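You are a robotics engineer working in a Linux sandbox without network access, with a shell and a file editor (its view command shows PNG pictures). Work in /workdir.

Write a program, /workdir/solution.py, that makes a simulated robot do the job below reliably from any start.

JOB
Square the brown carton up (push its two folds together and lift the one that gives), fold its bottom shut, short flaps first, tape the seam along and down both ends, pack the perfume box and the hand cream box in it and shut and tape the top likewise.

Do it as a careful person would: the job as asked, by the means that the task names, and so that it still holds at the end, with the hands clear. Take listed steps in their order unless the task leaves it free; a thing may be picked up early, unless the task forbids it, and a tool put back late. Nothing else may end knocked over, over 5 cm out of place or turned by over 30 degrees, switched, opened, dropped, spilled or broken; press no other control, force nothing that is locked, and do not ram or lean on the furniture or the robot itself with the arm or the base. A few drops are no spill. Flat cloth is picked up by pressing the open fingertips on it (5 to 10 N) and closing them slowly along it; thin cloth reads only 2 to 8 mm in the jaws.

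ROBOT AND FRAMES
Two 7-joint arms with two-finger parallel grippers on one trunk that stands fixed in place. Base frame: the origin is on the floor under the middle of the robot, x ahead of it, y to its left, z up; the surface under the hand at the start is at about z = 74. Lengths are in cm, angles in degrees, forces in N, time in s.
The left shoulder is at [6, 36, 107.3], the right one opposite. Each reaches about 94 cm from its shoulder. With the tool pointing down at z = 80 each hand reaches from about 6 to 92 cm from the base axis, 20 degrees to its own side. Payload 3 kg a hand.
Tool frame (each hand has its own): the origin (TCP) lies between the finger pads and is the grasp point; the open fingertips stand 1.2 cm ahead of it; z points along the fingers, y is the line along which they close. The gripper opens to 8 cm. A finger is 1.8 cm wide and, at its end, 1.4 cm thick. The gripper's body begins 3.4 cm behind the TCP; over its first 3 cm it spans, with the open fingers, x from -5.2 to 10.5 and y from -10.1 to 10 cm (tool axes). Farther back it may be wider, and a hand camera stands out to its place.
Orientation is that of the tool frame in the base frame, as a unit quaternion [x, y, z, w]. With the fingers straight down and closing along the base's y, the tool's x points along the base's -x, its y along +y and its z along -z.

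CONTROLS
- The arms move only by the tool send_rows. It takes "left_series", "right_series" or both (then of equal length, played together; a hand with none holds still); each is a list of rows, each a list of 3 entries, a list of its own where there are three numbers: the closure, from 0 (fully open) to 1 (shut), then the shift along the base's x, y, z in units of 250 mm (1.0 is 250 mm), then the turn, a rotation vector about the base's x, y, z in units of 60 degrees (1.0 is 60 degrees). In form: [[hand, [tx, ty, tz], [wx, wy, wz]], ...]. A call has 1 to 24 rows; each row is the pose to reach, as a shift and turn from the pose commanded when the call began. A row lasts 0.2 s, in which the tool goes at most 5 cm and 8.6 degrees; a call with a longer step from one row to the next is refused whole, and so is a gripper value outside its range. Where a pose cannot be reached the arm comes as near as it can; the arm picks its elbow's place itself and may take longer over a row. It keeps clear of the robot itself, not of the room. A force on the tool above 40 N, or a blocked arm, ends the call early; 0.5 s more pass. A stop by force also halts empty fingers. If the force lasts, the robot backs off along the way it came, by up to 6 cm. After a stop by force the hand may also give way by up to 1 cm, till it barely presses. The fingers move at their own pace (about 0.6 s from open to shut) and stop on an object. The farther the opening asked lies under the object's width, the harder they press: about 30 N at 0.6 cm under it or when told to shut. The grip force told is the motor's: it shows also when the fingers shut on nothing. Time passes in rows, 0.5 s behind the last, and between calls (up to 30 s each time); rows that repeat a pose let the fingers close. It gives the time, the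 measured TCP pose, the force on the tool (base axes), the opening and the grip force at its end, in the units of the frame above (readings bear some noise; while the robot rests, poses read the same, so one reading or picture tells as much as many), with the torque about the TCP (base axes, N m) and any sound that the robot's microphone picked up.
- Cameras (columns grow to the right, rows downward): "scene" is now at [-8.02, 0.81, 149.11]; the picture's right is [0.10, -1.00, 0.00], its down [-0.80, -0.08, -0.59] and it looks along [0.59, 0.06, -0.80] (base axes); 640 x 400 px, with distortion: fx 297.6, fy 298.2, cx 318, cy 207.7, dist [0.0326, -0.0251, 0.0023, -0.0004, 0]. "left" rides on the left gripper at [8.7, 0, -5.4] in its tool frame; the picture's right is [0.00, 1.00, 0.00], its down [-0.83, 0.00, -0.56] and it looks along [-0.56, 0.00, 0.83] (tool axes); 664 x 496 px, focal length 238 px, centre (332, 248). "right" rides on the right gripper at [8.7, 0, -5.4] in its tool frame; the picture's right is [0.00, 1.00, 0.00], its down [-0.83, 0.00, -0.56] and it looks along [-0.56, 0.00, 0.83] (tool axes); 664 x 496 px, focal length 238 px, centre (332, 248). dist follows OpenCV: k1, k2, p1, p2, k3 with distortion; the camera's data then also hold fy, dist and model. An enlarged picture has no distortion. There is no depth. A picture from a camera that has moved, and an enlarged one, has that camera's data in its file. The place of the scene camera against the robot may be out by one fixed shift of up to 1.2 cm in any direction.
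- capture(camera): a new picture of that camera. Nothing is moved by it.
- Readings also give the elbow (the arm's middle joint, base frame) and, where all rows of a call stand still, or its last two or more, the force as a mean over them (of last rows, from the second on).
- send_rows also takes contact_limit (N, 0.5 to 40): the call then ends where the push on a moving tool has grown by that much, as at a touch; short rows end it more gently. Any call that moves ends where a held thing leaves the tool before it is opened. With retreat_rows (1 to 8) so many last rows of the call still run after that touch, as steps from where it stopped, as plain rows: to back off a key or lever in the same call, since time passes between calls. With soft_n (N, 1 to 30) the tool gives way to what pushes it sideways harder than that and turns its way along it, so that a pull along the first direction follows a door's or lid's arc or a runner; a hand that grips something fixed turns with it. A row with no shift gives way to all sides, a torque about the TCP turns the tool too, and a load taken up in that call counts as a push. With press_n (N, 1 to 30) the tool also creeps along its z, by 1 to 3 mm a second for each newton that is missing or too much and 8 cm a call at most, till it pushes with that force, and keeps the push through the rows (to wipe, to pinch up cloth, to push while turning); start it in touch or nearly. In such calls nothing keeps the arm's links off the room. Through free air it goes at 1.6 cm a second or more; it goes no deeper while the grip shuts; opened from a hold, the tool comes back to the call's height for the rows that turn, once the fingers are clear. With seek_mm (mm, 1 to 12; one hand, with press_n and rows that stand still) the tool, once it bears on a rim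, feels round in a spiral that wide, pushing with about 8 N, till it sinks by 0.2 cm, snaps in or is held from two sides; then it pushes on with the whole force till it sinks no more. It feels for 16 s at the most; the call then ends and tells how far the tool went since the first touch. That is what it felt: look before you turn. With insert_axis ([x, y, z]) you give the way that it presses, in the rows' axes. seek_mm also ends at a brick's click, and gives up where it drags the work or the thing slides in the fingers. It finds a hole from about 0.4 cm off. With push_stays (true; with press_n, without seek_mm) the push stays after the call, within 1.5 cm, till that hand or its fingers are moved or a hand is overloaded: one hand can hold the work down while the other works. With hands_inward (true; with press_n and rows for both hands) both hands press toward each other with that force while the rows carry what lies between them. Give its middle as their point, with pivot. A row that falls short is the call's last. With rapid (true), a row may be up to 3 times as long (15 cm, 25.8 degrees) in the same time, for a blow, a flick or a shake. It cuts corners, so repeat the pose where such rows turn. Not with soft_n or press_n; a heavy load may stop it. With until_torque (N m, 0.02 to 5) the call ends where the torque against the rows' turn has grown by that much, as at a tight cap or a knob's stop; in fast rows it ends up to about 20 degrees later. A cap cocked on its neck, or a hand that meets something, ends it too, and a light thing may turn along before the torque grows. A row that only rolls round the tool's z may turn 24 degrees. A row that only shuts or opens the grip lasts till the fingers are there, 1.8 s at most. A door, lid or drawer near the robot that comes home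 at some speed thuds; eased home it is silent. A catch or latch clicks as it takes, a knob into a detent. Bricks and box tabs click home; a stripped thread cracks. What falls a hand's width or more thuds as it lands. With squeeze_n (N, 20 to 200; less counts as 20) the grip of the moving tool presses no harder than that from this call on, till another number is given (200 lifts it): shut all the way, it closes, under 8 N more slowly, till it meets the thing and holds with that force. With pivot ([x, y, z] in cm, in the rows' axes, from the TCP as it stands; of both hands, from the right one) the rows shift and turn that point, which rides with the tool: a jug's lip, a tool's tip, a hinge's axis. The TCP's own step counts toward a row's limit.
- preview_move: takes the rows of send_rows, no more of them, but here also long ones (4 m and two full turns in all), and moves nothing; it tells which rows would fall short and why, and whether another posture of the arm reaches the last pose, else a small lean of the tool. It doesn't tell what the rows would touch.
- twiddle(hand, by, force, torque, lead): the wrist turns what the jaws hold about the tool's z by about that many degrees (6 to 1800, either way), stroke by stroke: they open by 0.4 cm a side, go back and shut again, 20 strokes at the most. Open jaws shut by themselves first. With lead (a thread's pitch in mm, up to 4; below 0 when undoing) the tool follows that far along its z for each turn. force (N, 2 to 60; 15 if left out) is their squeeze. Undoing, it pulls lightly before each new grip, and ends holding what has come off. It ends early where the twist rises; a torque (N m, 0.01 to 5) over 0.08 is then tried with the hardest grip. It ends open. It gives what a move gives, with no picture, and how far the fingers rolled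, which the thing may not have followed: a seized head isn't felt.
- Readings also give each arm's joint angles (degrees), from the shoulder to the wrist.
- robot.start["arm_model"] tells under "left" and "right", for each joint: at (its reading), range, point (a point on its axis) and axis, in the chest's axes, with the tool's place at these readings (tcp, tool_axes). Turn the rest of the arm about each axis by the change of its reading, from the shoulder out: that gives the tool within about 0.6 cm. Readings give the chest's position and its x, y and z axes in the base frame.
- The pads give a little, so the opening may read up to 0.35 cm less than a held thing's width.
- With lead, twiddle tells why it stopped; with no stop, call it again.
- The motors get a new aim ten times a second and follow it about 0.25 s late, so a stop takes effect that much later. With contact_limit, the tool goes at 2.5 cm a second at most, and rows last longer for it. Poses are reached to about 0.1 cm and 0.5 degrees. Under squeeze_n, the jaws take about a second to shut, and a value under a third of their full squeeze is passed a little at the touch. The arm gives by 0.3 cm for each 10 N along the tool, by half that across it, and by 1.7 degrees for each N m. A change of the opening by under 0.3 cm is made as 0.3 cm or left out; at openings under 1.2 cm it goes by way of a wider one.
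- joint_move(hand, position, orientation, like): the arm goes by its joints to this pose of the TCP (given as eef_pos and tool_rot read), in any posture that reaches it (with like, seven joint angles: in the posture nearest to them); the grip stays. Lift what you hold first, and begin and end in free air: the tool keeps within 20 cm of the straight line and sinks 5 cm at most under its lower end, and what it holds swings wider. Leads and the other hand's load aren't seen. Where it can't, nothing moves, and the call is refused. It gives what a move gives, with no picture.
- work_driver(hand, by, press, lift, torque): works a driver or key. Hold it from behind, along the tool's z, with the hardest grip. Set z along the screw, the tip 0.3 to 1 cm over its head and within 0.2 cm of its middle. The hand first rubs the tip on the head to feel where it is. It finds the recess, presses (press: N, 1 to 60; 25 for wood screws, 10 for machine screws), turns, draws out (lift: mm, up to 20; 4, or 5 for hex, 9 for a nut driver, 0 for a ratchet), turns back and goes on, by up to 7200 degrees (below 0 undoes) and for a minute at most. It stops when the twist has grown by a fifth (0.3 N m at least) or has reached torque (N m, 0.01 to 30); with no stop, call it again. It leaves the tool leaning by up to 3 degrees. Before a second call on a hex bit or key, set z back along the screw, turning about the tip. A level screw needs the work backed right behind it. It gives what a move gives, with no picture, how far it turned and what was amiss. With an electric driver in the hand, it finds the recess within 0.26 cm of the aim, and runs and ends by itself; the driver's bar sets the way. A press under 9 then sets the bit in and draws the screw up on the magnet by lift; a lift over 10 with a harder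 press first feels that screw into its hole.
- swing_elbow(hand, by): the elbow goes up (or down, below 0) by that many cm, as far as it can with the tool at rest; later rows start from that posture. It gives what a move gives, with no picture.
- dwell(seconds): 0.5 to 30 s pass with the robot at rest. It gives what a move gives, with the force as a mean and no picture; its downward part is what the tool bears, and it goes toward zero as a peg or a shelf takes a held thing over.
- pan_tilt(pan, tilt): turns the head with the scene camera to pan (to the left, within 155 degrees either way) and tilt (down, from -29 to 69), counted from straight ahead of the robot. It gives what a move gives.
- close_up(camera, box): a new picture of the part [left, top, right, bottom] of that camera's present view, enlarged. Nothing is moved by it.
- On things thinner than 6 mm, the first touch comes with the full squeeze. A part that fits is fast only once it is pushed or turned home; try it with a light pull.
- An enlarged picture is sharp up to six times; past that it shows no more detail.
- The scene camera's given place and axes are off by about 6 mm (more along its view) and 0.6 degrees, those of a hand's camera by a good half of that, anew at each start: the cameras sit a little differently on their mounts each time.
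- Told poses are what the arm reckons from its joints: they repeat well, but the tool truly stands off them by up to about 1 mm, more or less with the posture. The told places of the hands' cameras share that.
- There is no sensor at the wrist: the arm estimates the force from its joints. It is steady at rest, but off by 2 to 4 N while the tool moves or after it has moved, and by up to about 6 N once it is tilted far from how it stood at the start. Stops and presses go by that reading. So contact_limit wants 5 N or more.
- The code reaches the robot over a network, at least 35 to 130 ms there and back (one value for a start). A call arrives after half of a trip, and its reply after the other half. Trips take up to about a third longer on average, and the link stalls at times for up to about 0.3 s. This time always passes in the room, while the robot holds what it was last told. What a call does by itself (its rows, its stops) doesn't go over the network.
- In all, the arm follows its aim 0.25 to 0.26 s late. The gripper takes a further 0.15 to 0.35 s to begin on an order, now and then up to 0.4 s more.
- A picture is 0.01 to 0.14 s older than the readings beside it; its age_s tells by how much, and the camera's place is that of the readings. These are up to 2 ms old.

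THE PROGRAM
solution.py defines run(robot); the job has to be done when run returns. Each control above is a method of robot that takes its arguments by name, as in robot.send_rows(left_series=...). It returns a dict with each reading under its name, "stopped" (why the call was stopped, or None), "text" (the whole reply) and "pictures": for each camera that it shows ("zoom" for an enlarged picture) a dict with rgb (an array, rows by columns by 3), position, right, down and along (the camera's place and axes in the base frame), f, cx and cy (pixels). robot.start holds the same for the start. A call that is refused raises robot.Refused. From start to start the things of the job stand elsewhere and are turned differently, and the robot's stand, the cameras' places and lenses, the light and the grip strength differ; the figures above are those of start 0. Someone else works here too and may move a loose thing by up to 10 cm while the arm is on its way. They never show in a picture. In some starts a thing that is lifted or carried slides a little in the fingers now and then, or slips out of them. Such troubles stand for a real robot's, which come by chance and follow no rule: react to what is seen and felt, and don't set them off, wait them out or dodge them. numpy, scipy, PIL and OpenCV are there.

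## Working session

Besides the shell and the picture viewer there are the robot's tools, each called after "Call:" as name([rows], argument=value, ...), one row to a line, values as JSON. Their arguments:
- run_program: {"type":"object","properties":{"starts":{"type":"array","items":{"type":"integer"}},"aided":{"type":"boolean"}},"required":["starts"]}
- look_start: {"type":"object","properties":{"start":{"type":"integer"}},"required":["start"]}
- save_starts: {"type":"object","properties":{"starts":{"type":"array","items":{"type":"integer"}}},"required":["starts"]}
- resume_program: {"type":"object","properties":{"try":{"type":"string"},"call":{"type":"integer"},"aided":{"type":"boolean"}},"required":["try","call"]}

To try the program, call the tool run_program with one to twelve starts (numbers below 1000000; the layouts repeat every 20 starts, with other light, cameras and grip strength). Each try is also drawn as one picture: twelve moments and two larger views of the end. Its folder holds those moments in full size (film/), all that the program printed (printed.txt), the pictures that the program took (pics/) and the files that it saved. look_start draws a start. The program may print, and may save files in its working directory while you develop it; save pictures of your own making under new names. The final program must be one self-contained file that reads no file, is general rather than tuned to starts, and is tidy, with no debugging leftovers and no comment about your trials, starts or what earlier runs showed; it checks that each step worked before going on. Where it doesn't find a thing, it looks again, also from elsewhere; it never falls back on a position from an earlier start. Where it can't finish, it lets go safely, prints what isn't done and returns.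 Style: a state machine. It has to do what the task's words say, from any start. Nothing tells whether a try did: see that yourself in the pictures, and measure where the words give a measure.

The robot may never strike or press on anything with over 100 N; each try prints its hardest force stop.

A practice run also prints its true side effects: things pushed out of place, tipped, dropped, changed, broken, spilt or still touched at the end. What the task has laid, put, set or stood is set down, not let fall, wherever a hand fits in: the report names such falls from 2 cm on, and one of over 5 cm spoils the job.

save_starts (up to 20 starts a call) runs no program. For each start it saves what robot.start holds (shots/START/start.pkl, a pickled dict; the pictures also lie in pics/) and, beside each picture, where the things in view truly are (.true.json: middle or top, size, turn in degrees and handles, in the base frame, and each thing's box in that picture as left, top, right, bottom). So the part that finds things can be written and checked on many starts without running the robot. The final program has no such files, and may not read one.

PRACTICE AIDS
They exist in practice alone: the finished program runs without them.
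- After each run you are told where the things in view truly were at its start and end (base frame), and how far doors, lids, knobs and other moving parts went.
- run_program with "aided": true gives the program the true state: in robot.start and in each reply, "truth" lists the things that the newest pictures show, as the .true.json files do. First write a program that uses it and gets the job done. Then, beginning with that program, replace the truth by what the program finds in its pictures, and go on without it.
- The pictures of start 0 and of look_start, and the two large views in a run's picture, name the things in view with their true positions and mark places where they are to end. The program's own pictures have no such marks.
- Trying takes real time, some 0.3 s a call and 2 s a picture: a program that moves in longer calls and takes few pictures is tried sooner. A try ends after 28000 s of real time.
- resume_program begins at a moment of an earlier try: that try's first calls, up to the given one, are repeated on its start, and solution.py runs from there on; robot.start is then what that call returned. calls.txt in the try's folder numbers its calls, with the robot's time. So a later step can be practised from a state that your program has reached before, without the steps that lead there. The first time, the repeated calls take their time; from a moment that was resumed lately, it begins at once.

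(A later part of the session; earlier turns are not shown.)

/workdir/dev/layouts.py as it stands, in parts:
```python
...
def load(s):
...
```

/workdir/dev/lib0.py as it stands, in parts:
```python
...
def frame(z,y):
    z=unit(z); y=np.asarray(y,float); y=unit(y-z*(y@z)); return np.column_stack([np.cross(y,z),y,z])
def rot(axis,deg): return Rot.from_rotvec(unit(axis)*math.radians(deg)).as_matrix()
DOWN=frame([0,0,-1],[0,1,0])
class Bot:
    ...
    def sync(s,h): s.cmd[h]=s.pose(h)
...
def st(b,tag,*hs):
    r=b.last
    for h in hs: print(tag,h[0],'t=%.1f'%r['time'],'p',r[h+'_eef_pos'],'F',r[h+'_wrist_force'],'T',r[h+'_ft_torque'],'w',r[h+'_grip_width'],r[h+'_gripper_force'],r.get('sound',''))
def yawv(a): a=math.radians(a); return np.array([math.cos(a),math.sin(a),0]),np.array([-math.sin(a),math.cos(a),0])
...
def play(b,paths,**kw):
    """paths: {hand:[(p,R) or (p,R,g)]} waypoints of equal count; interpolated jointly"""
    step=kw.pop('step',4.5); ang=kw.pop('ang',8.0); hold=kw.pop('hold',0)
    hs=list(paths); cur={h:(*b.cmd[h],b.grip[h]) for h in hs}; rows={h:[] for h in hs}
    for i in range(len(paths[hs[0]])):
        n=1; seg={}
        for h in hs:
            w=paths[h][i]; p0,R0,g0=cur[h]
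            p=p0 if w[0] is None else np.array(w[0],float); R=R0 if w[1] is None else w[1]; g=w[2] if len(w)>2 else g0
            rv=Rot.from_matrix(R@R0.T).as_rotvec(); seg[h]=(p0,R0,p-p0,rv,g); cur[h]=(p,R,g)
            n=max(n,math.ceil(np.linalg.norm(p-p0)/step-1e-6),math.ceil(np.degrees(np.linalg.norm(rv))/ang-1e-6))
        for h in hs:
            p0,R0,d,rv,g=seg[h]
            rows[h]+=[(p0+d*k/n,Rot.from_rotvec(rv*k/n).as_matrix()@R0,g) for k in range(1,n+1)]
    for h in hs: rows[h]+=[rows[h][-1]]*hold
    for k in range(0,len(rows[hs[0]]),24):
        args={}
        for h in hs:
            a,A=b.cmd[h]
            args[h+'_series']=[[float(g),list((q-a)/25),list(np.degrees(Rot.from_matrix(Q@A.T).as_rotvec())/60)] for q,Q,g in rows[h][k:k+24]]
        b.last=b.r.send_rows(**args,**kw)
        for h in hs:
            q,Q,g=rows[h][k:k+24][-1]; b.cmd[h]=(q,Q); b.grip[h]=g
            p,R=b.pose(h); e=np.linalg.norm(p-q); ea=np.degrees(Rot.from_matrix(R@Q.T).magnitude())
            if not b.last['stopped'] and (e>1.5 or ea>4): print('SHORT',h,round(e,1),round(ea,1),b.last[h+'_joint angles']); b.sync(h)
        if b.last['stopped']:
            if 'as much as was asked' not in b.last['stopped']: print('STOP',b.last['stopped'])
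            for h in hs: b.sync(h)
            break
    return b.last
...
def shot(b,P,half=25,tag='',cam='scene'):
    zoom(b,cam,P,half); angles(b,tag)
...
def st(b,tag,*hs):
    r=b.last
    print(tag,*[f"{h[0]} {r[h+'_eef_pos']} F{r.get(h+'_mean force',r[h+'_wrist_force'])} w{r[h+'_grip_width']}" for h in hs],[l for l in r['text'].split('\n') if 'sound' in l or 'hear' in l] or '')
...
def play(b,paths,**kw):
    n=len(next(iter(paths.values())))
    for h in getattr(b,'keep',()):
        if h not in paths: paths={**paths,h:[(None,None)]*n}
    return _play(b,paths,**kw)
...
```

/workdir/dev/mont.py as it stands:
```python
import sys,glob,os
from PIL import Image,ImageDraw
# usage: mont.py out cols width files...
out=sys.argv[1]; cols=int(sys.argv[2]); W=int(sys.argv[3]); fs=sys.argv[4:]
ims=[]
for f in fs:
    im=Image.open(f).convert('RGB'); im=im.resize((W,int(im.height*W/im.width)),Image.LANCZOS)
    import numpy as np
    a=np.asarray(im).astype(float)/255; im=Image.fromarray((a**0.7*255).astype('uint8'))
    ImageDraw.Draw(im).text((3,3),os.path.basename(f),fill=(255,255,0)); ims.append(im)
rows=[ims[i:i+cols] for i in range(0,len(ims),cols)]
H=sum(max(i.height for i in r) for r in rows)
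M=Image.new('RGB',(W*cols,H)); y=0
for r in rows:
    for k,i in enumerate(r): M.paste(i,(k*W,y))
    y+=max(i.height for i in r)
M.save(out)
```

View /workdir/start0/pics/000_scene.png

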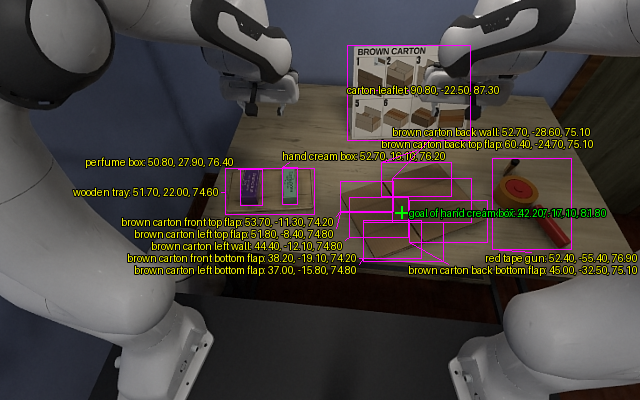

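View /workdir/runs/025_start3/pics/044_zoom.png

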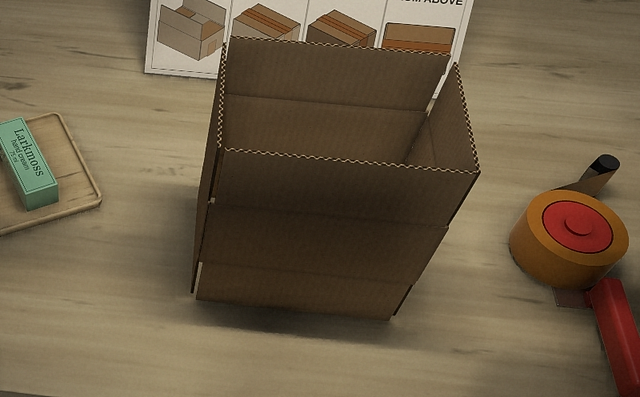

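```bash
cd /workdir; ls pics runs/002_start1 runs/003_start0/pics runs/004_start3/pics | head -60; sed -n '/^def run/,$p' runs/019_start3/solution.py
```

```text
pics:

runs/002_start1:
pics

runs/003_start0/pics:
000_left.json
000_left.png
000_right.json
000_right.png
000_scene.json
000_scene.png
002_zoom.json
002_zoom.png
003_zoom.json
003_zoom.png
004_zoom.json
004_zoom.png
006_right.json
006_right.png
009_right.json
009_right.png
010_zoom.json
010_zoom.png
012_right.json
012_right.png
013_zoom.json
013_zoom.png
016_right.json
016_right.png

runs/004_start3/pics:
000_left.json
000_left.png
000_right.json
000_right.png
000_scene.json
000_scene.png
002_right.json
002_right.png
003_zoom.json
003_zoom.png
005_zoom.json
005_zoom.png
008_zoom.json
008_zoom.png
010_zoom.json
010_zoom.png
017_right.json
017_right.png
019_right.json
019_right.png
020_zoom.json
020_zoom.png
023_zoom.json
023_zoom.png
def run(robot):
    b=Bot(robot); T=truth(robot.start); t=T['brown carton inside']; u,v=yawv(t['yaw'])
    o=np.array(T['brown carton left wall']['pivot'])-15*u; o[2]=74
    C=lambda x,y,z: o+u*x+v*y+Z*z
    E=np.array([-0.85,0,1.1])
    def L(x,z,a=6): R=rot(v,-a)@frame(-Z,np.cross(-Z,-u)); return (C(x,0,z)-R@E,R,1)
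    def Rr(x,z,a=6): R=rot(v,a)@frame(-Z,np.cross(-Z,u)); return (C(x,0,z)-R@E,R,1)
    zl,zr=0.35,0.9
    play(b,{'left':[L(-1.5,10),L(-1.5,zl)],'right':[Rr(38.5,10),Rr(38.5,zr)]})
    play(b,{'left':[L(0.7,zl)],'right':[Rr(37-0.7,zr)]},step=0.3,hold=3)
    cs=lambda a:(15*math.cos(math.radians(a)),15*math.sin(math.radians(a)))
    As=[3,4,6,8,10,13,16,20,25,30,35,40]
    d=lambda a:np.interp(a,[2,8,20,35],[0.7,0.6,0.15,0.0])
    play(b,{'left':[L(d(a),zl) for a in As],'right':[Rr(22+cs(a)[0]-d(a),0.37+cs(a)[1]) for a in As]},hold=1); st(b,40,'left','right')
    As=np.linspace(42,84,22); S=lambda a:np.interp(a,[42,46,72],[0.3,1,11]); zz=lambda a:np.interp(a,[40,44,84],[zl,1.1,1.1]); ti=lambda a:np.interp(a,[50,62,84],[6,12,28])
    play(b,{'left':[L(S(a),zz(a),ti(a)) for a in As],'right':[Rr(22+S(a)+cs(a)[0],0.37+cs(a)[1]) for a in As]},hold=2); st(b,84,'left','right'); shot(b,C(18,0,5),28,84)
    b.go('right',b.cmd['right'][0]-Z*0.35,hold=2) if 0 else None
    b.keep=['left']; b.go('right',b.cmd['right'][0]-Z*0.35,hold=2); st(b,'press','left','right'); b.keep=['right']
    b.go('left',b.cmd['left'][0]-u*2+Z*3,step=1); b.go('left',b.cmd['left'][0]-u*12+Z*14,L(0,0,0)[1],hold=2); st(b,'alone','left','right'); shot(b,C(18,0,5),28,'alone'); b.keep=[]
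    p0=b.pose('right')[0]; a0=86
    arc=lambda a:(p0+u*(cs(a)[0]-cs(a0)[0])+Z*(cs(a)[1]-cs(a0)[1]),None)
    b.sync('right')
    play(b,{'right':[arc(a) for a in np.linspace(86,130,22)]},hold=2,press_n=14); b.sync('right'); st(b,130,'right'); shot(b,C(18,0,5),28,130)
    for k in range(3):
        b.last=robot.dwell(seconds=5); st(b,'held','right'); shot(b,C(18,0,5),28,'held t=%.0f'%b.last['time'])
    p0=b.pose('right')[0]; a0=132
    play(b,{'right':[(arc(a)[0]+Z*(132-a)*0.04,None) for a in np.linspace(130,90,15)]},hold=1); st(b,90,'right')
    b.go('right',b.cmd['right'][0]+Z*6); shot(b,C(18,0,5),28,'free t=%.0f'%b.last['time'])
    for k in range(2): b.last=robot.dwell(seconds=20); shot(b,C(18,0,5),28,'later')
```

```bash
cd /workdir; python3 dev/mont.py dev/a.png 3 420 runs/003_start0/pics/00[2-4]_zoom.png runs/003_start0/pics/010_zoom.png runs/003_start0/pics/013_zoom.png runs/003_start0/pics/009_right.png
```

```text
(no output)
```

View /workdir/dev/a.png

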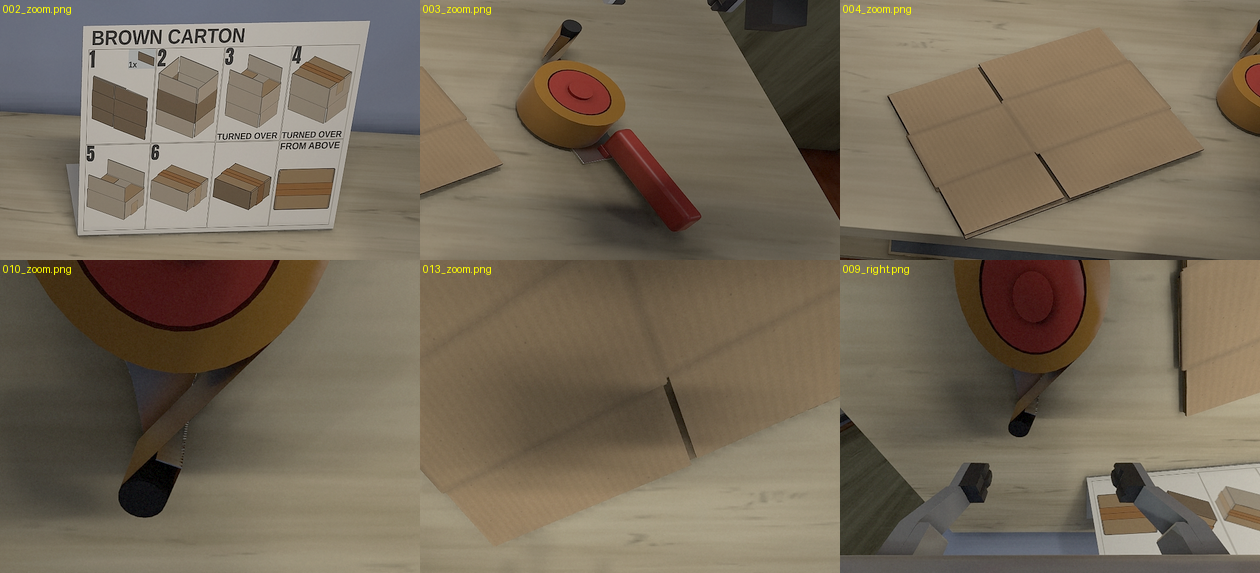

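```bash
cd /workdir; cat dev/lib0.py > solution.py; cat >> solution.py <<'E'
def run(robot):
    b=Bot(robot); c=np.array([47.05,-15,90.8]); 
    def hand(s,th,r,off=0,tilt=15):
        o=s*Y; R=rot(X,-s*tilt)@DOWN; t=math.radians(th)
        d=-o*math.sin(t)+Z*math.cos(t); n=o*math.cos(t)+Z*math.sin(t)
        E=[R@np.array([0,-s*y,1.1]) for y in(4.0,5.4)]; m=(E[0]+E[1])/2; sup=min(e@n for e in E)
        p=c+o*11.18+d*(r-m@d)+n*(0.18+off-sup)
        return (p,R,0)
    def go(ws,**kw): return play(b,{'left':[hand(1,*w) for w in ws],'right':[hand(-1,*w) for w in ws]},**kw)
    print(hand(1,0,5)[1][:,2])
    rr=lambda t:np.interp(t,[0,70,135],[5.5,4.5,3.6])
    go([(0,14,2),(0,5.5,2)]); shot(b,c,28,'ready')
    a=0
    for t1 in(45,90,120,135):
        go([(t,rr(t)) for t in np.arange(a,t1+1,5)],hold=3); a=t1; st(b,t1,'left','right'); shot(b,c,28,'%d t=%.0f'%(t1,b.last['time']))
    go([(t,rr(t)) for t in np.arange(135,40,-5)],hold=3); st(b,'back','left','right'); shot(b,c,28,'back t=%.0f'%b.last['time'])
    b.last=robot.dwell(seconds=10); shot(b,c,28,'later')
    go([(t,rr(t)) for t in np.arange(45,136,5)],hold=3); st(b,135,'left','right'); 
    b.last=robot.dwell(seconds=10); st(b,135,'left','right'); shot(b,c,28,'held')
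    go([(t,rr(t)) for t in np.arange(135,40,-5)],hold=3); st(b,'back','left','right'); shot(b,c,28,'back t=%.0f'%b.last['time'])
    b.last=robot.dwell(seconds=10); shot(b,c,28,'later')
E
```

```text
(no output)
```

Call:
resume_program(try="025_start3", call=33, aided=true)

```text
start 3: the program ran to its end; ended at 135 s after 22 calls; force stops 0; side effects: none; picture: runs/026_start3/film.png
truly, at the start (base frame, cm): brown carton middle [45.5, -8.5, 74.2], turned -90.0 degrees; perfume box middle [49.5, 28.8, 76.4], turned -154.0 degrees; brown carton inside top [41.2, -8.5, 81.8], turned -90.0 degrees; hand cream box middle [55.3, 18.2, 76.2], turned -149.0 degrees; brown carton back top flap middle [54.1, -23.5, 75.1], turned to 0.0 degrees (shut 90.0, open 0.0); wooden tray middle [52.4, 23.5, 74.6], turned -61.0 degrees; brown carton back wall middle [45.5, -23.5, 75.1], turned to 178.0 degrees (shut 90.0, open 0.0); brown carton front top flap middle [54.1, -8.5, 74.2], turned to 0.0 degrees (shut 90.0, open 0.0); brown carton left top flap middle [53.7, -5.0, 74.8], turned to 0.0 degrees (shut 90.0, open 0.0); brown carton left wall middle [45.5, -5.0, 74.8], turned to 2.0 degrees (shut 90.0, open 0.0); carton leaflet middle [85.5, -16.0, 87.3], turned -90.0 degrees; brown carton back bottom flap middle [36.8, -23.5, 75.1], turned to 0.0 degrees (shut 90.0, open 0.0); brown carton front bottom flap middle [36.8, -8.5, 74.2], turned to 0.0 degrees (shut 90.0, open 0.0); brown carton left bottom flap middle [37.2, -5.0, 74.8], turned to 0.0 degrees (shut 90.0, open 0.0); red tape gun middle [47.6, -47.0, 76.9], turned 0.0 degrees
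truly, at the end (base frame, cm): brown carton middle [39.4, -15.0, 86.4], turned -90.0 degrees; perfume box middle [49.5, 28.8, 76.4], turned -154.0 degrees; brown carton inside top [47.1, -14.9, 90.6], turned -90.0 degrees; hand cream box middle [55.3, 18.2, 76.2], turned -149.0 degrees; brown carton left bottom flap middle [47.0, -7.6, 91.4], turned to 80.7 degrees (shut 90.0, open 0.0); brown carton right bottom flap middle [47.2, -22.4, 91.4], turned to 80.8 degrees (shut 90.0, open 0.0); brown carton left wall middle [47.0, -3.8, 86.4], turned to 89.3 degrees (shut 90.0, open 0.0); brown carton right wall middle [47.2, -26.2, 86.4], turned to 89.3 degrees (shut 90.0, open 0.0); brown carton front bottom flap middle [39.4, -15.0, 95.0], turned to 0.0 degrees (shut 90.0, open 0.0); brown carton back bottom flap middle [54.8, -15.0, 95.0], turned to 0.0 degrees (shut 90.0, open 0.0); brown carton left top flap middle [47.0, -3.8, 78.2], turned to 0.0 degrees (shut 90.0, open 0.0); brown carton right top flap middle [47.2, -26.2, 78.2], turned to 0.0 degrees (shut 90.0, open 0.0); brown carton back wall middle [54.8, -15.0, 86.4], turned to 90.7 degrees (shut 90.0, open 0.0); brown carton front top flap middle [39.5, -15.0, 77.8], turned to 0.6 degrees (shut 90.0, open 0.0); brown carton back top flap middle [54.8, -15.0, 77.8], turned to 0.5 degrees (shut 90.0, open 0.0); red tape gun middle [47.6, -47.0, 76.9], turned 0.0 degrees
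truly, parts that move: brown carton back top flap turns from 90 (shut) to 0 (open) degrees: 0 at the start, 0 to 0.5 on the way, 0.5 at the end; brown carton back wall turns from 90 (shut) to 0 (open) degrees: 178 at the start, 87.6 to 178 on the way, 90.7 at the end; brown carton front top flap turns from 90 (shut) to 0 (open) degrees: 0 at the start, 0 to 0.8 on the way, 0.6 at the end; brown carton left top flap turns from 90 (shut) to 0 (open) degrees: 0 at the start, 0 to 0 on the way, 0 at the end; brown carton left wall turns from 90 (shut) to 0 (open) degrees: 2 at the start, 2 to 92.4 on the way, 89.3 at the end; brown carton back bottom flap turns from 90 (shut) to 0 (open) degrees: 0 at the start, 0 to 0 on the way, 0 at the end; brown carton front bottom flap turns from 90 (shut) to 0 (open) degrees: 0 at the start, 0 to 0 on the way, 0 at the end; brown carton left bottom flap turns from 90 (shut) to 0 (open) degrees: 0 at the start, 0 to 133.8 on the way, 80.7 at the end
[ 0.         -0.25881905 -0.96592583]
ANG ready Kw=90 lw=90 rw=90 | [39.4, -15.0, 86.4] -90.0 90
45 l [47.07, -2.06, 94.61] F[-2.77, 2.03, 2.78] w8.0 r [47.05, -27.98, 94.72] F[0.93, -2.09, 5.18] w7.96 
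ANG 45 t=79 Kw=90 lbf=44 lw=90 rbf=44 rw=90 | [39.4, -15.0, 86.4] -90.0 90
90 l [47.08, -3.43, 91.3] F[-1.96, -0.71, 5.25] w8.0 r [47.02, -26.66, 91.23] F[0.09, 2.24, 6.25] w8.0 
ANG 90 t=82 Kw=90 lbf=87 lw=90 rbf=88 rw=90 | [39.4, -15.0, 86.4] -90.0 90
120 l [47.02, -2.88, 89.54] F[-0.87, -4.72, 4.87] w8.0 r [46.98, -27.18, 89.52] F[0.38, 4.06, 4.33] w8.0 
ANG 120 t=85 Kw=90 lbf=116 lw=90 rbf=117 rw=90 | [39.4, -15.0, 86.4] -90.0 90
135 l [47.0, -2.37, 88.78] F[-0.75, -6.24, 2.75] w8.0 r [47.0, -27.72, 88.75] F[0.13, 4.48, 1.99] w8.0 
ANG 135 t=87 Kw=90 lbf=131 lw=90 rbf=133 rw=90 | [39.4, -15.0, 86.4] -90.0 90
back l [46.97, -2.06, 94.44] F[-2.27, 0.15, -0.53] w8.0 r [46.96, -27.95, 94.52] F[1.23, 1.1, -0.28] w7.97 
ANG back t=92 Kw=91 lbf=71 lw=89 rbf=72 rw=89 | [39.4, -15.0, 86.4] -90.0 90
ANG later Kw=91 lbf=71 lw=89 rbf=72 rw=89 | [39.4, -15.0, 86.4] -90.0 90
135 l [47.04, -2.22, 88.71] F[-1.07, -0.95, 1.83] w8.0 r [47.02, -27.82, 88.78] F[-0.59, 3.44, 2.34] w8.0 
135 l [47.04, -2.21, 88.71] F[-1.16, -0.88, 1.82] w8.0 r [47.02, -27.84, 88.77] F[-0.54, 3.19, 2.13] w8.0 
ANG held Kw=91 lbf=134 lw=89 rbf=134 rw=89 | [39.4, -15.0, 86.4] -90.0 90
back l [47.01, -2.06, 94.45] F[-2.15, 0.07, -0.06] w8.0 r [46.99, -27.96, 94.55] F[0.8, 0.42, 0.23] w7.97 
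ANG back t=124 Kw=91 lbf=81 lw=89 rbf=81 rw=89 | [39.4, -15.0, 86.4] -90.0 90
ANG later Kw=91 lbf=81 lw=89 rbf=81 rw=89 | [39.4, -15.0, 86.4] -90.0 90
```

```bash
cd /workdir
cat dev/layouts.py | head -30; python3 - <<'E'
import sys; sys.path.insert(0,'/workdir/dev')
import json,glob,pickle,numpy as np
edge={0:31,1:50.5,2:39,3:27,4:40,5:30,6:30,7:40,8:31,9:35,10:39,11:40,12:40,13:30,14:31,15:26,16:36,17:30,18:26,19:31}
for s in range(20):
    T={}
    for f in glob.glob(f'/workdir/shots/{s}/pics/*.true.json'):
        j=json.load(open(f)); 
        for t in (j if isinstance(j,list) else j.get('things',j.get('truth',[]))): T[t['name']]=t
    g=lambda n:(T[n].get('centre')[:2],T[n].get('yaw')) if n in T else None
    print(s,edge[s],'leaf',g('carton leaflet'),'tray',g('wooden tray'),'gun',g('red tape gun'),'carton',g('brown carton'))
E
tail -3 runs/026_start3/calls.txt
```

```text
import json,numpy as np,cv2,math
edge={0:31,1:50.5,2:39,3:27,4:40,5:30,6:30,7:40,8:31,9:35,10:39,11:40,12:40,13:30,14:31,15:26,16:36,17:30,18:26,19:31}
def load(s):
    T={}
    for c in('scene','left','right'):
        for t in json.load(open(f'/workdir/shots/{s}/pics/000_{c}.true.json'))['things']: T.setdefault(t['name'],t)
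    if 'brown carton' not in T:
        t=T.get('brown carton inside')
        if t is not None:
            yaw=t['yaw']; u,v=yv(yaw); c=np.array(t['top'][:2])+4.3*v
        else:
            print(s,list(T)); yaw=0; c=np.array([0,0])
        T['brown carton']=dict(centre=[c[0],c[1],74.2],yaw=yaw)
    return T
def yv(a): a=math.radians(a); return np.array([math.cos(a),math.sin(a)]),np.array([-math.sin(a),math.cos(a)])
if __name__=='__main__':
  S=3; tiles=[]
  for s in range(20):
    T=load(s); im=np.full((95*S,125*S,3),255,np.uint8)
    px=lambda p:(int((45-p[1])*S),int((112-p[0])*S))
    def poly(P,c): cv2.fillPoly(im,[np.array([px(p) for p in P])],c)
    def box(c,yaw,a,b,col): u,v=yv(yaw); c=np.array(c[:2]); poly([c+u*i*a/2+v*j*b/2 for i,j in((1,1),(1,-1),(-1,-1),(-1,1))],col)
    poly([(edge[s],42),(edge[s],-80),(112,-80),(112,42)],(235,230,210))
    for n,col in(('carton leaflet',(150,150,150)),('wooden tray',(200,170,110)),('perfume box',(90,30,140)),('hand cream box',(90,200,150))):
        if n in T: t=T[n]; box(t['centre'],t['yaw'],t['size'][0],t['size'][1],col)
    t=T['brown carton']; u,v=yv(t['yaw']); box(np.array(t['centre'][:2])+u*7.5,t['yaw'],37,24.8,(170,120,70)); cv2.circle(im,px(np.array(t['centre'][:2])-11*u),4,(0,0,0),-1)
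    g=T.get('red tape gun',dict(yaw=0,centre=[0,0])); u,v=yv(g['yaw']); c=np.array(g['centre'][:2])
    cv2.circle(im,px(c+3.6*u+0.8*v),int(5.45*S),(230,140,20),-1); box(c-8.9*u-1.6*v,g['yaw'],12.8,2.3,(220,0,0)); cv2.line(im,px(c+8*u-2*v),px(c+14.15*u-5.05*v),(0,0,0),6)
    for x in range(20,111,10):
        for y in range(-80,41,10): cv2.circle(im,px((x,y)),2 if y==0 or x==50 else 1,(0,0,255),-1)
0 31 leaf ([90.8, -22.5], -82.0) tray ([51.7, 22.0], -81.0) gun ([52.4, -55.4], 18.0) carton None
1 50.5 leaf None tray ([73.9, 22.2], 129.0) gun ([72.1, -49.7], -13.0) carton ([70.1, -10.1], -70.0)
2 39 leaf None tray ([72.1, 14.8], 144.0) gun ([61.9, -55.1], 17.0) carton ([63.2, -15.5], -79.0)
3 27 leaf ([85.5, -16.0], -90.0) tray ([52.4, 23.5], -61.0) gun ([47.6, -47.0], 0.0) carton ([45.5, -8.5], -90.0)
4 40 leaf None tray ([59.8, 23.1], 47.0) gun ([60.7, -45.3], -4.0) carton ([58.4, -10.5], 43.0)
5 30 leaf None tray ([53.6, 17.8], -15.0) gun ([49.8, -49.7], -18.0) carton ([53.6, -10.5], -55.0)
6 30 leaf ([90.5, -25.0], -84.0) tray ([49.2, 23.9], -154.0) gun ([50.8, -50.8], -3.0) carton ([46.7, -8.9], -107.0)
7 40 leaf None tray ([61.2, 30.0], 38.0) gun None carton ([63.8, 1.6], -88.0)
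8 31 leaf ([91.6, -15.6], -90.0) tray ([57.9, 28.5], 113.0) gun None carton ([52.7, -3.2], -118.0)
9 35 leaf None tray ([52.0, 21.7], 177.0) gun ([54.2, -50.5], -11.0) carton ([50.8, -7.4], -25.0)
10 39 leaf None tray ([59.7, 18.4], -37.0) gun ([59.5, -46.2], -12.0) carton ([57.4, -11.1], -77.0)
11 40 leaf None tray ([60.2, 21.0], -131.0) gun ([60.3, -48.2], -23.0) carton ([64.0, -9.4], -70.0)
12 40 leaf None tray ([57.2, 15.5], -103.0) gun ([58.6, -55.5], 8.0) carton ([63.9, -15.5], -69.0)
13 30 leaf None tray ([55.6, 15.4], 27.0) gun ([52.6, -51.9], 0.0) carton ([50.5, -13.5], -90.0)
14 31 leaf ([90.8, -23.7], -85.0) tray ([59.8, 15.0], -143.0) gun ([52.8, -47.2], 16.0) carton ([52.1, -13.4], -84.0)
15 26 leaf ([85.7, -20.1], -97.0) tray ([59.0, 24.8], -179.0) gun ([44.9, -42.4], -11.0) carton ([49.0, 0.1], 3.0)
16 36 leaf None tray ([51.9, 22.0], -69.0) gun ([55.6, -51.2], -7.0) carton ([52.7, -12.6], -44.0)
17 30 leaf ([90.8, -17.3], -95.0) tray ([59.7, 26.4], 43.0) gun ([49.5, -48.6], -5.0) carton ([54.5, -4.9], -72.0)
18 26 leaf ([85.5, -28.8], -88.0) tray ([57.4, 22.6], -34.0) gun ([45.5, -54.6], -17.0) carton ([44.1, -16.8], -107.0)
19 31 leaf None tray ([57.8, 21.9], -43.0) gun None carton ([52.6, -14.5], -71.0)
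53 124.2 s close_up
54 134.9 s dwell
55 135.0 s close_up
```

```bash
cd /workdir; cat > dev/tapekin.py <<'E'
import sys,pickle; sys.path.insert(0,'/workdir/dev')
from lib0 import *; from kin import Arm
start=pickle.load(open('/workdir/shots/3/start.pkl','rb')); arm=Arm(start,'right')
print(arm.lim.tolist())
ROL=np.array([14.15,-5.05,0])
def gunR(t,a):
    c,s=math.cos(math.radians(a)),math.sin(math.radians(a)); gx=c*t-s*Z; gy=-s*t-c*Z; return np.column_stack([gx,gy,np.cross(gx,gy)])
def grip(pitch,flip,gx=-6):
    R=rot(Y,-pitch)@frame(-Z,-Y if flip else Y); return np.array([gx,-1.6,0]),R
def path(c,t,top):
    P=[(-12.6,top-5,90),(-12.6,top,90),(-11.4,top+1.2,90),(-4,top+1.2,95),(4,top+1.2,115),(11.4,top+1.2,135),(12.6,top,145),(12.6,top-5,145),(13.5,top-5,120)]
    return [(np.array([*c,0])+t*s+Z*z,gunR(t,a)) for s,z,a in P]
if __name__=='__main__':
  rng=np.random.default_rng(0)
  for pitch,flip in((0,0),(0,1),(25,1)):
    for yaw in(180,160,135):
      for c in((55,-10),(62,-10),(70,-10)):
        t=yawv(yaw)[0]; gp,gR=grip(pitch,flip); out=[]
        for top in(91.5,84.3):
            best=None
            for k in range(4):
                q=np.array([0,20,0,110,0,90,0.])+rng.normal(size=7)*np.array([20,15,30,10,60,15,60])*(k>0); m=999;E=0;Q=[]
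                for i,(r,G) in enumerate(path(c,t,top)):
                    q,e,mm=arm.ik(r+G@(gp-ROL),G@gR,q,it=60 if i==0 else 25); m=min(m,mm); E=max(E,e); Q.append(q)
                if E<0.3 and(best is None or m>best[0]): best=(m,Q)
            out.append('none' if best is None else '%3.0f %s..%s'%(best[0],best[1][0].round().astype(int).tolist(),best[1][-2].round().astype(int).tolist()))
        print(pitch,flip,yaw,c,' | '.join(out))
E
python3 dev/tapekin.py
```

```text
[[-164.0, 164.0], [-99.0, 99.0], [-164.0, 164.0], [6.0, 174.0], [-164.0, 164.0], [-33.0, 179.0], [-209.0, 119.0]]
0 0 180 (55, -10) none | none
0 0 180 (62, -10)   7 [0, 44, 7, 78, 88, 83, 58]..[3, -12, 9, 166, 102, 86, -30] |   9 [5, 50, -1, 77, 93, 87, 53]..[0, 5, 11, 162, 100, 87, -43]
0 0 180 (70, -10)  20 [1, 70, 11, 35, 82, 83, 75]..[-10, 0, 19, 153, 98, 86, -28] |  18 [2, 81, 8, 25, 84, 84, 75]..[-11, 14, 20, 149, 96, 83, -38]
0 0 160 (55, -10)   3 [14, 20, -11, 115, 109, 76, 44]..[89, -26, -48, 171, 151, 57, -59] |   2 [2, 27, 1, 114, 108, 76, 36]..[67, 0, -22, 171, 155, 81, -51]
0 0 160 (62, -10)  16 [-38, 43, 53, 99, 82, 49, 47]..[-67, 45, 97, 158, 140, 41, -74] |  10 [0, 37, 4, 98, 105, 72, 42]..[10, 6, 25, 162, 144, 78, -49]
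0 0 160 (70, -10)  21 [7, 44, -6, 77, 106, 72, 57]..[12, -1, 18, 152, 137, 69, -36] |  24 [-17, 56, 32, 75, 83, 57, 51]..[-44, 38, 69, 147, 127, 52, -64]
0 0 135 (55, -10) none | none
0 0 135 (62, -10) none | none
0 0 135 (70, -10) none | none
0 1 180 (55, -10) none | none
0 1 180 (62, -10)   6 [-5, 45, 15, 78, 84, 80, -122]..[-57, -35, 72, 168, 116, 114, -202] |   6 [-15, 54, 30, 77, 73, 73, -126]..[-76, -59, 102, 167, 140, 137, -198]
0 1 180 (70, -10)   1 [-4, 71, 24, 36, 69, 80, -104]..[-37, 0, 46, 153, 98, 86, -208] | none
0 1 160 (55, -10) none | none
0 1 160 (62, -10)   6 [-18, 33, 26, 99, 96, 63, -133]..[-29, -34, 75, 167, 158, 82, -196] |   1 [-21, 42, 31, 98, 93, 60, -140]..[-56, -31, 104, 165, 163, 93, -204]
0 1 160 (70, -10)  12 [-10, 46, 19, 76, 91, 62, -124]..[-55, -36, 89, 156, 152, 88, -193] | none
0 1 135 (55, -10) none | none
0 1 135 (62, -10) none | none
0 1 135 (70, -10) none | none
25 1 180 (55, -10) none | none
25 1 180 (62, -10) none | none
25 1 180 (70, -10) none |   9 [0, 70, 19, 35, 49, 75, -98]..[-62, -48, 92, 164, 144, 96, -192]
25 1 160 (55, -10) none | none
25 1 160 (62, -10) none | none
25 1 160 (70, -10)   0 [-13, 44, 29, 75, 55, 47, -100]..[-37, -60, 87, 154, 164, 54, -169] | none
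25 1 135 (55, -10)  11 [8, 3, 2, 128, 107, 32, -126]..[-26, -88, 101, 134, 137, 6, -98] |   2 [-2, 10, 12, 127, 116, 34, -139]..[-26, -97, 109, 131, 145, 5, -95]
25 1 135 (62, -10)   9 [26, 14, -19, 114, 104, 36, -120]..[-37, -90, 99, 128, 147, 12, -110] | none
25 1 135 (70, -10)   9 [-33, 37, 53, 99, 68, 13, -107]..[130, 90, -83, 120, 153, 17, -120] |   1 [-33, 45, 54, 97, 76, 10, -122]..[129, 98, -78, 118, 163, 15, -120]
```

```bash
cd /workdir; cat > dev/tapekin2.py <<'E'
from tapekin import *
def path(c,t,top):
    P=[(-12.6,top-5,100),(-12.6,top,100),(-11.4,top+1.2,100),(-4,top+1.2,105),(4,top+1.2,115),(11.4,top+1.2,135),(12.6,top,142),(12.6,top-5,142),(13.5,top-5,120)]
    return [(np.array([*c,0])+t*s+Z*z,gunR(t,a)) for s,z,a in P]
rng=np.random.default_rng(0)
for pitch,flip in((0,0),(0,1)):
    for yaw in(210,240,270):
      for c in((42,-12),(52,-12),(66,-12)):
        t=yawv(yaw)[0]; gp,gR=grip(pitch,flip); out=[]
        for top in(91.5,84.3):
            best=None
            for k in range(4):
                q=np.array([0,20,0,110,0,90,0.])+rng.normal(size=7)*np.array([20,15,30,10,60,15,60])*(k>0); m=999;E=0;Q=[]
                for i,(r,G) in enumerate(path(c,t,top)):
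                    q,e,mm=arm.ik(r+G@(gp-ROL),G@gR,q,it=60 if i==0 else 25); m=min(m,mm); E=max(E,e); Q.append(q)
                if E<0.3 and(best is None or m>best[0]): best=(m,Q)
            out.append('none' if best is None else '%3.0f %s..%s'%(best[0],best[1][0].round().astype(int).tolist(),best[1][-2].round().astype(int).tolist()))
        print(pitch,flip,yaw,c,' | '.join(out).replace(', ',' '))
E
cd dev; python3 tapekin2.py
```

```text
[[-164.0, 164.0], [-99.0, 99.0], [-164.0, 164.0], [6.0, 174.0], [-164.0, 164.0], [-33.0, 179.0], [-209.0, 119.0]]
0 0 210 (42, -12)   4 [2 22 9 113 74 102 35]..[-44 -21 24 170 44 117 -39] |   3 [1 29 11 112 71 98 29]..[-29 -1 10 169 42 99 -44]
0 0 210 (52, -12)  19 [-6 38 20 89 68 100 45]..[-27 -4 12 155 48 111 -31] |  20 [0 44 11 87 70 102 38]..[-15 10 1 153 47 102 -39]
0 0 210 (66, -12) none | none
0 0 240 (42, -12)  37 [27 34 -11 92 66 126 34]..[8 9 -22 137 19 124 -45] |  37 [21 40 -2 92 60 120 29]..[-1 19 -13 136 19 115 -48]
0 0 240 (52, -12)  43 [9 54 11 61 61 126 50]..[-20 22 8 117 22 128 -35] |  39 [14 60 2 59 64 127 43]..[-11 30 -2 116 21 122 -41]
0 0 240 (66, -12) none | none
0 0 270 (42, -12)  33 [13 43 22 80 41 133 37]..[-32 35 33 102 -5 138 -38] |  41 [17 48 17 79 37 130 30]..[-21 40 21 102 -6 131 -43]
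0 0 270 (52, -12) none | none
0 0 270 (66, -12) none | none
0 1 210 (42, -12) none | none
0 1 210 (52, -12)  10 [-3 38 14 89 71 102 -136]..[62 -22 -79 157 40 96 -198] | none
0 1 210 (66, -12) none | none
0 1 240 (42, -12)   3 [-13 40 41 95 47 108 -136]..[-101 70 82 140 -1 112 -164] |  27 [-2 43 26 94 49 109 -144]..[-96 72 72 138 -10 109 -169]
0 1 240 (52, -12)  29 [-1 57 30 62 49 120 -126]..[-83 70 78 120 2 116 -164] |  26 [0 63 28 61 46 118 -131]..[-80 73 70 119 -5 113 -169]
0 1 240 (66, -12) none | none
0 1 270 (42, -12)  24 [2 47 37 81 35 129 -137]..[-64 75 77 101 -9 144 -168] | none
0 1 270 (52, -12) none | none
0 1 270 (66, -12) none | none
```

```bash
cd /workdir
cat > dev/steps.py <<'E'
def J(b): print('  J',[round(x) for x in b.last['left_joint angles']],[round(x) for x in b.last['right_joint angles']])
def cartpose(b):
    T=b.truth; P=lambda n:np.array(T['brown carton '+n]['centre'])
    try: l,r=P('left wall'),P('right wall')
    except KeyError: print('no walls'); return
    print('  carton c',((l+r)/2).round(2),'axis %.1f'%math.degrees(math.atan2(*(r-l)[1::-1])))
def yaw_carton(b,c0,a0,c1,a1,top,h='right'):
    """c: centre on table, a: yaw of e; pinch the long flap on side w=Z x e"""
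    def P(c,a,dz,g):
        e,w=yawv(a); return (np.array([*c,top-1.8+dz])+w*7.68,frame(-Z,-w),g)
    play(b,{h:[P(c0,a0,6,0.4),P(c0,a0,0,0.4)]})
    play(b,{h:[P(c0,a0,0,1)]},hold=4); st(b,'pinched',h)
    play(b,{h:[P(c0,a0,2.5,1)]},hold=1); shot(b,[*c0,86],28,'lifted'); cartpose(b)
    c0=np.array(c0);c1=np.array(c1)
    play(b,{h:[P(c0+(c1-c0)*f,a0+(a1-a0)*f,2.5,1) for f in np.linspace(0,1,14)]+[P(c1,a1,1.2,1),P(c1,a1,0,1)]},hold=2); st(b,'set',h)
    play(b,{h:[P(c1,a1,0,0.4)]},hold=3); play(b,{h:[P(c1,a1,8,0.4)]}); shot(b,[*c1,86],28,'moved'); cartpose(b)
def short_flaps(b,c,a,zs,hold=8,end=135):
    e,w=yawv(a); C=np.array([*c,zs])
    def hand(s,th,r,off=0,tilt=15):
        o=s*e; R=rot(np.cross(Z,o),tilt)@frame(-Z,-e); t=math.radians(th)
        d=-o*math.sin(t)+Z*math.cos(t); n=o*math.cos(t)+Z*math.sin(t)
        E=[R@np.array([0,s*y,1.1]) for y in(4.0,5.4)]; m=(E[0]+E[1])/2; sup=min(x@n for x in E)
        return (C+o*11.18+d*(r-m@d)+n*(0.18+off-sup),R,0)
    def go(ws,**kw): return play(b,{'left':[hand(-1,*x) for x in ws],'right':[hand(1,*x) for x in ws]},**kw)
    rr=lambda t:np.interp(t,[0,70,135],[5.5,4.5,3.6])
    go([(0,14,2),(0,5.5,2)]); J(b)
    go([(t,rr(t)) for t in np.arange(0,end+1,5)],hold=2); st(b,end,'left','right'); shot(b,C,28,'over')
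    if hold: b.last=b.r.dwell(seconds=hold)
    go([(t,rr(t)) for t in np.arange(end,55,-10)]+[(60,4.5,1)]); 
    play(b,{h:[(b.cmd[h][0]+Z*12,None)] for h in('left','right')}); shot(b,C,28,'short done'); cartpose(b)
def long_hand(c,a,zl,s,th,r,off=0,along=0,tilt=25):
    e,w=yawv(a); o=s*w; R=rot(np.cross(Z,o),tilt)@frame(-Z,np.cross(-Z,o)); t=math.radians(th)
    d=-o*math.sin(t)+Z*math.cos(t); n=o*math.cos(t)+Z*math.sin(t)
    E=[R@np.array([x,0,1.1]) for x in(-0.85,0.85)]; m=(E[0]+E[1])/2; sup=min(x@n for x in E)
    return (np.array([*c,zl])+e*along+o*7.68+d*(r-m@d)+n*(0.18+off-sup),R,1)
def long_flaps(b,c,a,zl,stops=(90,)):
    def go(ws,**kw): return play(b,{'left':[long_hand(c,a,zl,-1,*x) for x in ws],'right':[long_hand(c,a,zl,1,*x) for x in ws]},**kw)
    rr=lambda t:np.interp(t,[0,90],[5.5,4.2])
    go([(0,14,3),(0,5.5,2)]); J(b); t0=0
    for t1 in stops:
        go([(t,rr(t)) for t in np.arange(t0,t1+1,5)],hold=3); t0=t1; st(b,t1,'left','right'); shot(b,[*c,zl],20,t1); cartpose(b)
E
cat dev/lib0.py dev/steps.py > solution.py; cat >> solution.py <<'E'
def run(robot):
    b=Bot(robot); c=(56,-12); a=200
    yaw_carton(b,(47.05,-15),270,c,a,98.75); J(b)
    short_flaps(b,c,a,90.8,hold=0)
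    long_flaps(b,c,a,91.2,(20,45,70,90))
E
```

```text
(no output)
```

Call:
resume_program(try="025_start3", call=33, aided=true)

```text
start 3: the program crashed; ended at 93 s after 12 calls; force stops 0; side effects: none; picture: runs/027_start3/film.png
truly, at the start (base frame, cm): brown carton middle [45.5, -8.5, 74.2], turned -90.0 degrees; perfume box middle [49.5, 28.8, 76.4], turned -154.0 degrees; brown carton inside top [41.2, -8.5, 81.8], turned -90.0 degrees; hand cream box middle [55.3, 18.2, 76.2], turned -149.0 degrees; brown carton back top flap middle [54.1, -23.5, 75.1], turned to 0.0 degrees (shut 90.0, open 0.0); wooden tray middle [52.4, 23.5, 74.6], turned -61.0 degrees; brown carton back wall middle [45.5, -23.5, 75.1], turned to 178.0 degrees (shut 90.0, open 0.0); brown carton front top flap middle [54.1, -8.5, 74.2], turned to 0.0 degrees (shut 90.0, open 0.0); brown carton left top flap middle [53.7, -5.0, 74.8], turned to 0.0 degrees (shut 90.0, open 0.0); brown carton left wall middle [45.5, -5.0, 74.8], turned to 2.0 degrees (shut 90.0, open 0.0); carton leaflet middle [85.5, -16.0, 87.3], turned -90.0 degrees; brown carton back bottom flap middle [36.8, -23.5, 75.1], turned to 0.0 degrees (shut 90.0, open 0.0); brown carton front bottom flap middle [36.8, -8.5, 74.2], turned to 0.0 degrees (shut 90.0, open 0.0); brown carton left bottom flap middle [37.2, -5.0, 74.8], turned to 0.0 degrees (shut 90.0, open 0.0); red tape gun middle [47.6, -47.0, 76.9], turned 0.0 degrees
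truly, at the end (base frame, cm): brown carton middle [53.8, -4.7, 86.4], turned -160.0 degrees; perfume box middle [49.5, 28.8, 76.4], turned -154.0 degrees; brown carton inside top [56.4, -11.9, 90.6], turned -160.0 degrees; hand cream box middle [55.3, 18.2, 76.2], turned -149.0 degrees; brown carton right bottom flap middle [45.7, -15.8, 94.6], turned to 0.0 degrees (shut 90.0, open 0.0); brown carton left bottom flap middle [66.7, -8.2, 94.6], turned to 0.0 degrees (shut 90.0, open 0.0); brown carton right wall middle [45.7, -15.8, 86.4], turned to 88.1 degrees (shut 90.0, open 0.0); brown carton left wall middle [66.7, -8.2, 86.4], turned to 88.1 degrees (shut 90.0, open 0.0); brown carton front bottom flap middle [53.8, -4.7, 95.0], turned to 0.0 degrees (shut 90.0, open 0.0); brown carton back bottom flap middle [58.6, -19.3, 95.0], turned to -0.3 degrees (shut 90.0, open 0.0); brown carton back wall middle [58.6, -19.3, 86.4], turned to 91.9 degrees (shut 90.0, open 0.0); brown carton right top flap middle [45.7, -15.8, 78.2], turned to 0.0 degrees (shut 90.0, open 0.0); brown carton left top flap middle [66.7, -8.2, 78.2], turned to 0.0 degrees (shut 90.0, open 0.0); carton leaflet middle [85.5, -16.0, 87.3], turned -90.0 degrees; brown carton front top flap middle [53.8, -4.7, 77.8], turned to 0.9 degrees (shut 90.0, open 0.0); brown carton back top flap middle [58.6, -19.3, 77.8], turned to 0.0 degrees (shut 90.0, open 0.0)
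truly, parts that move: brown carton back top flap turns from 90 (shut) to 0 (open) degrees: 0 at the start, 0 to 0 on the way, 0 at the end; brown carton back wall turns from 90 (shut) to 0 (open) degrees: 178 at the start, 90.3 to 178 on the way, 91.9 at the end; brown carton front top flap turns from 90 (shut) to 0 (open) degrees: 0 at the start, 0 to 0.9 on the way, 0.9 at the end; brown carton left top flap turns from 90 (shut) to 0 (open) degrees: 0 at the start, 0 to 0 on the way, 0 at the end; brown carton left wall turns from 90 (shut) to 0 (open) degrees: 2 at the start, 2 to 89.7 on the way, 88.1 at the end; brown carton back bottom flap turns from 90 (shut) to 0 (open) degrees: 0 at the start, -2.4 to 0.1 on the way, -0.3 at the end; brown carton front bottom flap turns from 90 (shut) to 0 (open) degrees: 0 at the start, 0 to 0 on the way, 0 at the end; brown carton left bottom flap turns from 90 (shut) to 0 (open) degrees: 0 at the start, 0 to 0 on the way, 0 at the end
pinched r [54.69, -14.97, 96.98] F[-0.21, -0.16, 0.6] w0.33 
ANG lifted Kbf=-2 Kw=91 lw=89 rw=89 | [39.6, -14.8, 88.1] -90.0 87
  carton c [ 47.35 -14.95  88.5 ] axis -90.3
set r [58.58, -19.24, 97.08] F[0.01, -0.72, 0.93] w0.33 
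ANG moved Kw=92 lw=88 rw=88 | [53.8, -4.7, 86.4] -160.0 90
  carton c [ 56.2 -12.   86.4] axis -160.1
  J [-12, -18, 39, 129, 12, 65, 21] [9, 2, 9, 119, 0, 59, -2]
SHORT left 10.1 9.2 [17.9, 61.6, 36.2, 28.6, -19.6, 101.2, -24.8]
SHORT right 8.7 7.4 [6.3, -37.7, 22.2, 159.7, 18.9, 43.1, 76.2]
  J [18, 62, 36, 29, -20, 101, -25] [6, -38, 22, 160, 19, 43, 76]
SHORT left 14.1 7.2 [19.7, 63.2, 32.3, 27.6, -17.1, 100.0, -27.5]
SHORT right 12.9 5.0 [6.2, -34.6, 24.2, 162.0, 20.4, 37.4, 78.3]
Traceback (most recent call last):
  File "solution.py", line 167, in run
    short_flaps(b,c,a,90.8,hold=0)
    ~~~~~~~~~~~^^^^^^^^^^^^^^^^^^^
  File "solution.py", line 149, in short_flaps
    go([(t,rr(t)) for t in np.arange(0,end+1,5)],hold=2); st(b,end,'left','right'); shot(b,C,28,'over')
    ~~^^^^^^^^^^^^^^^^^^^^^^^^^^^^^^^^^^^^^^^^^^^^^^^^^^
  File "solution.py", line 146, in go
    def go(ws,**kw): return play(b,{'left':[hand(-1,*x) for x in ws],'right':[hand(1,*x) for x in ws]},**kw)
                            ~~~~^^^^^^^^^^^^^^^^^^^^^^^^^^^^^^^^^^^^^^^^^^^^^^^^^^^^^^^^^^^^^^^^^^^^^^^^^^^^
  File "solution.py", line 121, in play
    return _play(b,paths,**kw)
  File "solution.py", line 87, in play
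    b.last=b.r.send_rows(**args,**kw)
           ~~~~~~~~~~~~~^^^^^^^^^^^^^
Refused: row 1 steps farther than a row can; nothing moved
```

```bash
cd /workdir
python3 - <<'E'
import re
s=open('/workdir/dev/lib0.py').read()
s=s.replace("print('SHORT',h,round(e,1),round(ea,1),b.last[h+'_joint angles']); b.sync(h)","print('SHORT',h,round(e,1),round(ea,1),b.last[h+'_joint angles'],[l for l in b.last['text'].split('\\n') if ':' not in l[:22]]); raise SystemExit")
open('/workdir/dev/lib0.py','w').write(s)
E
cat dev/lib0.py dev/steps.py > solution.py; cat >> solution.py <<'E'
def run(robot):
    b=Bot(robot); c=(50,-15); a=245
    yaw_carton(b,(47.05,-15),270,c,a,98.75); J(b)
    short_flaps(b,c,a,90.8,hold=0)
    long_flaps(b,c,a,91.2,(20,45,70,90))
E
```

```text
(no output)
```

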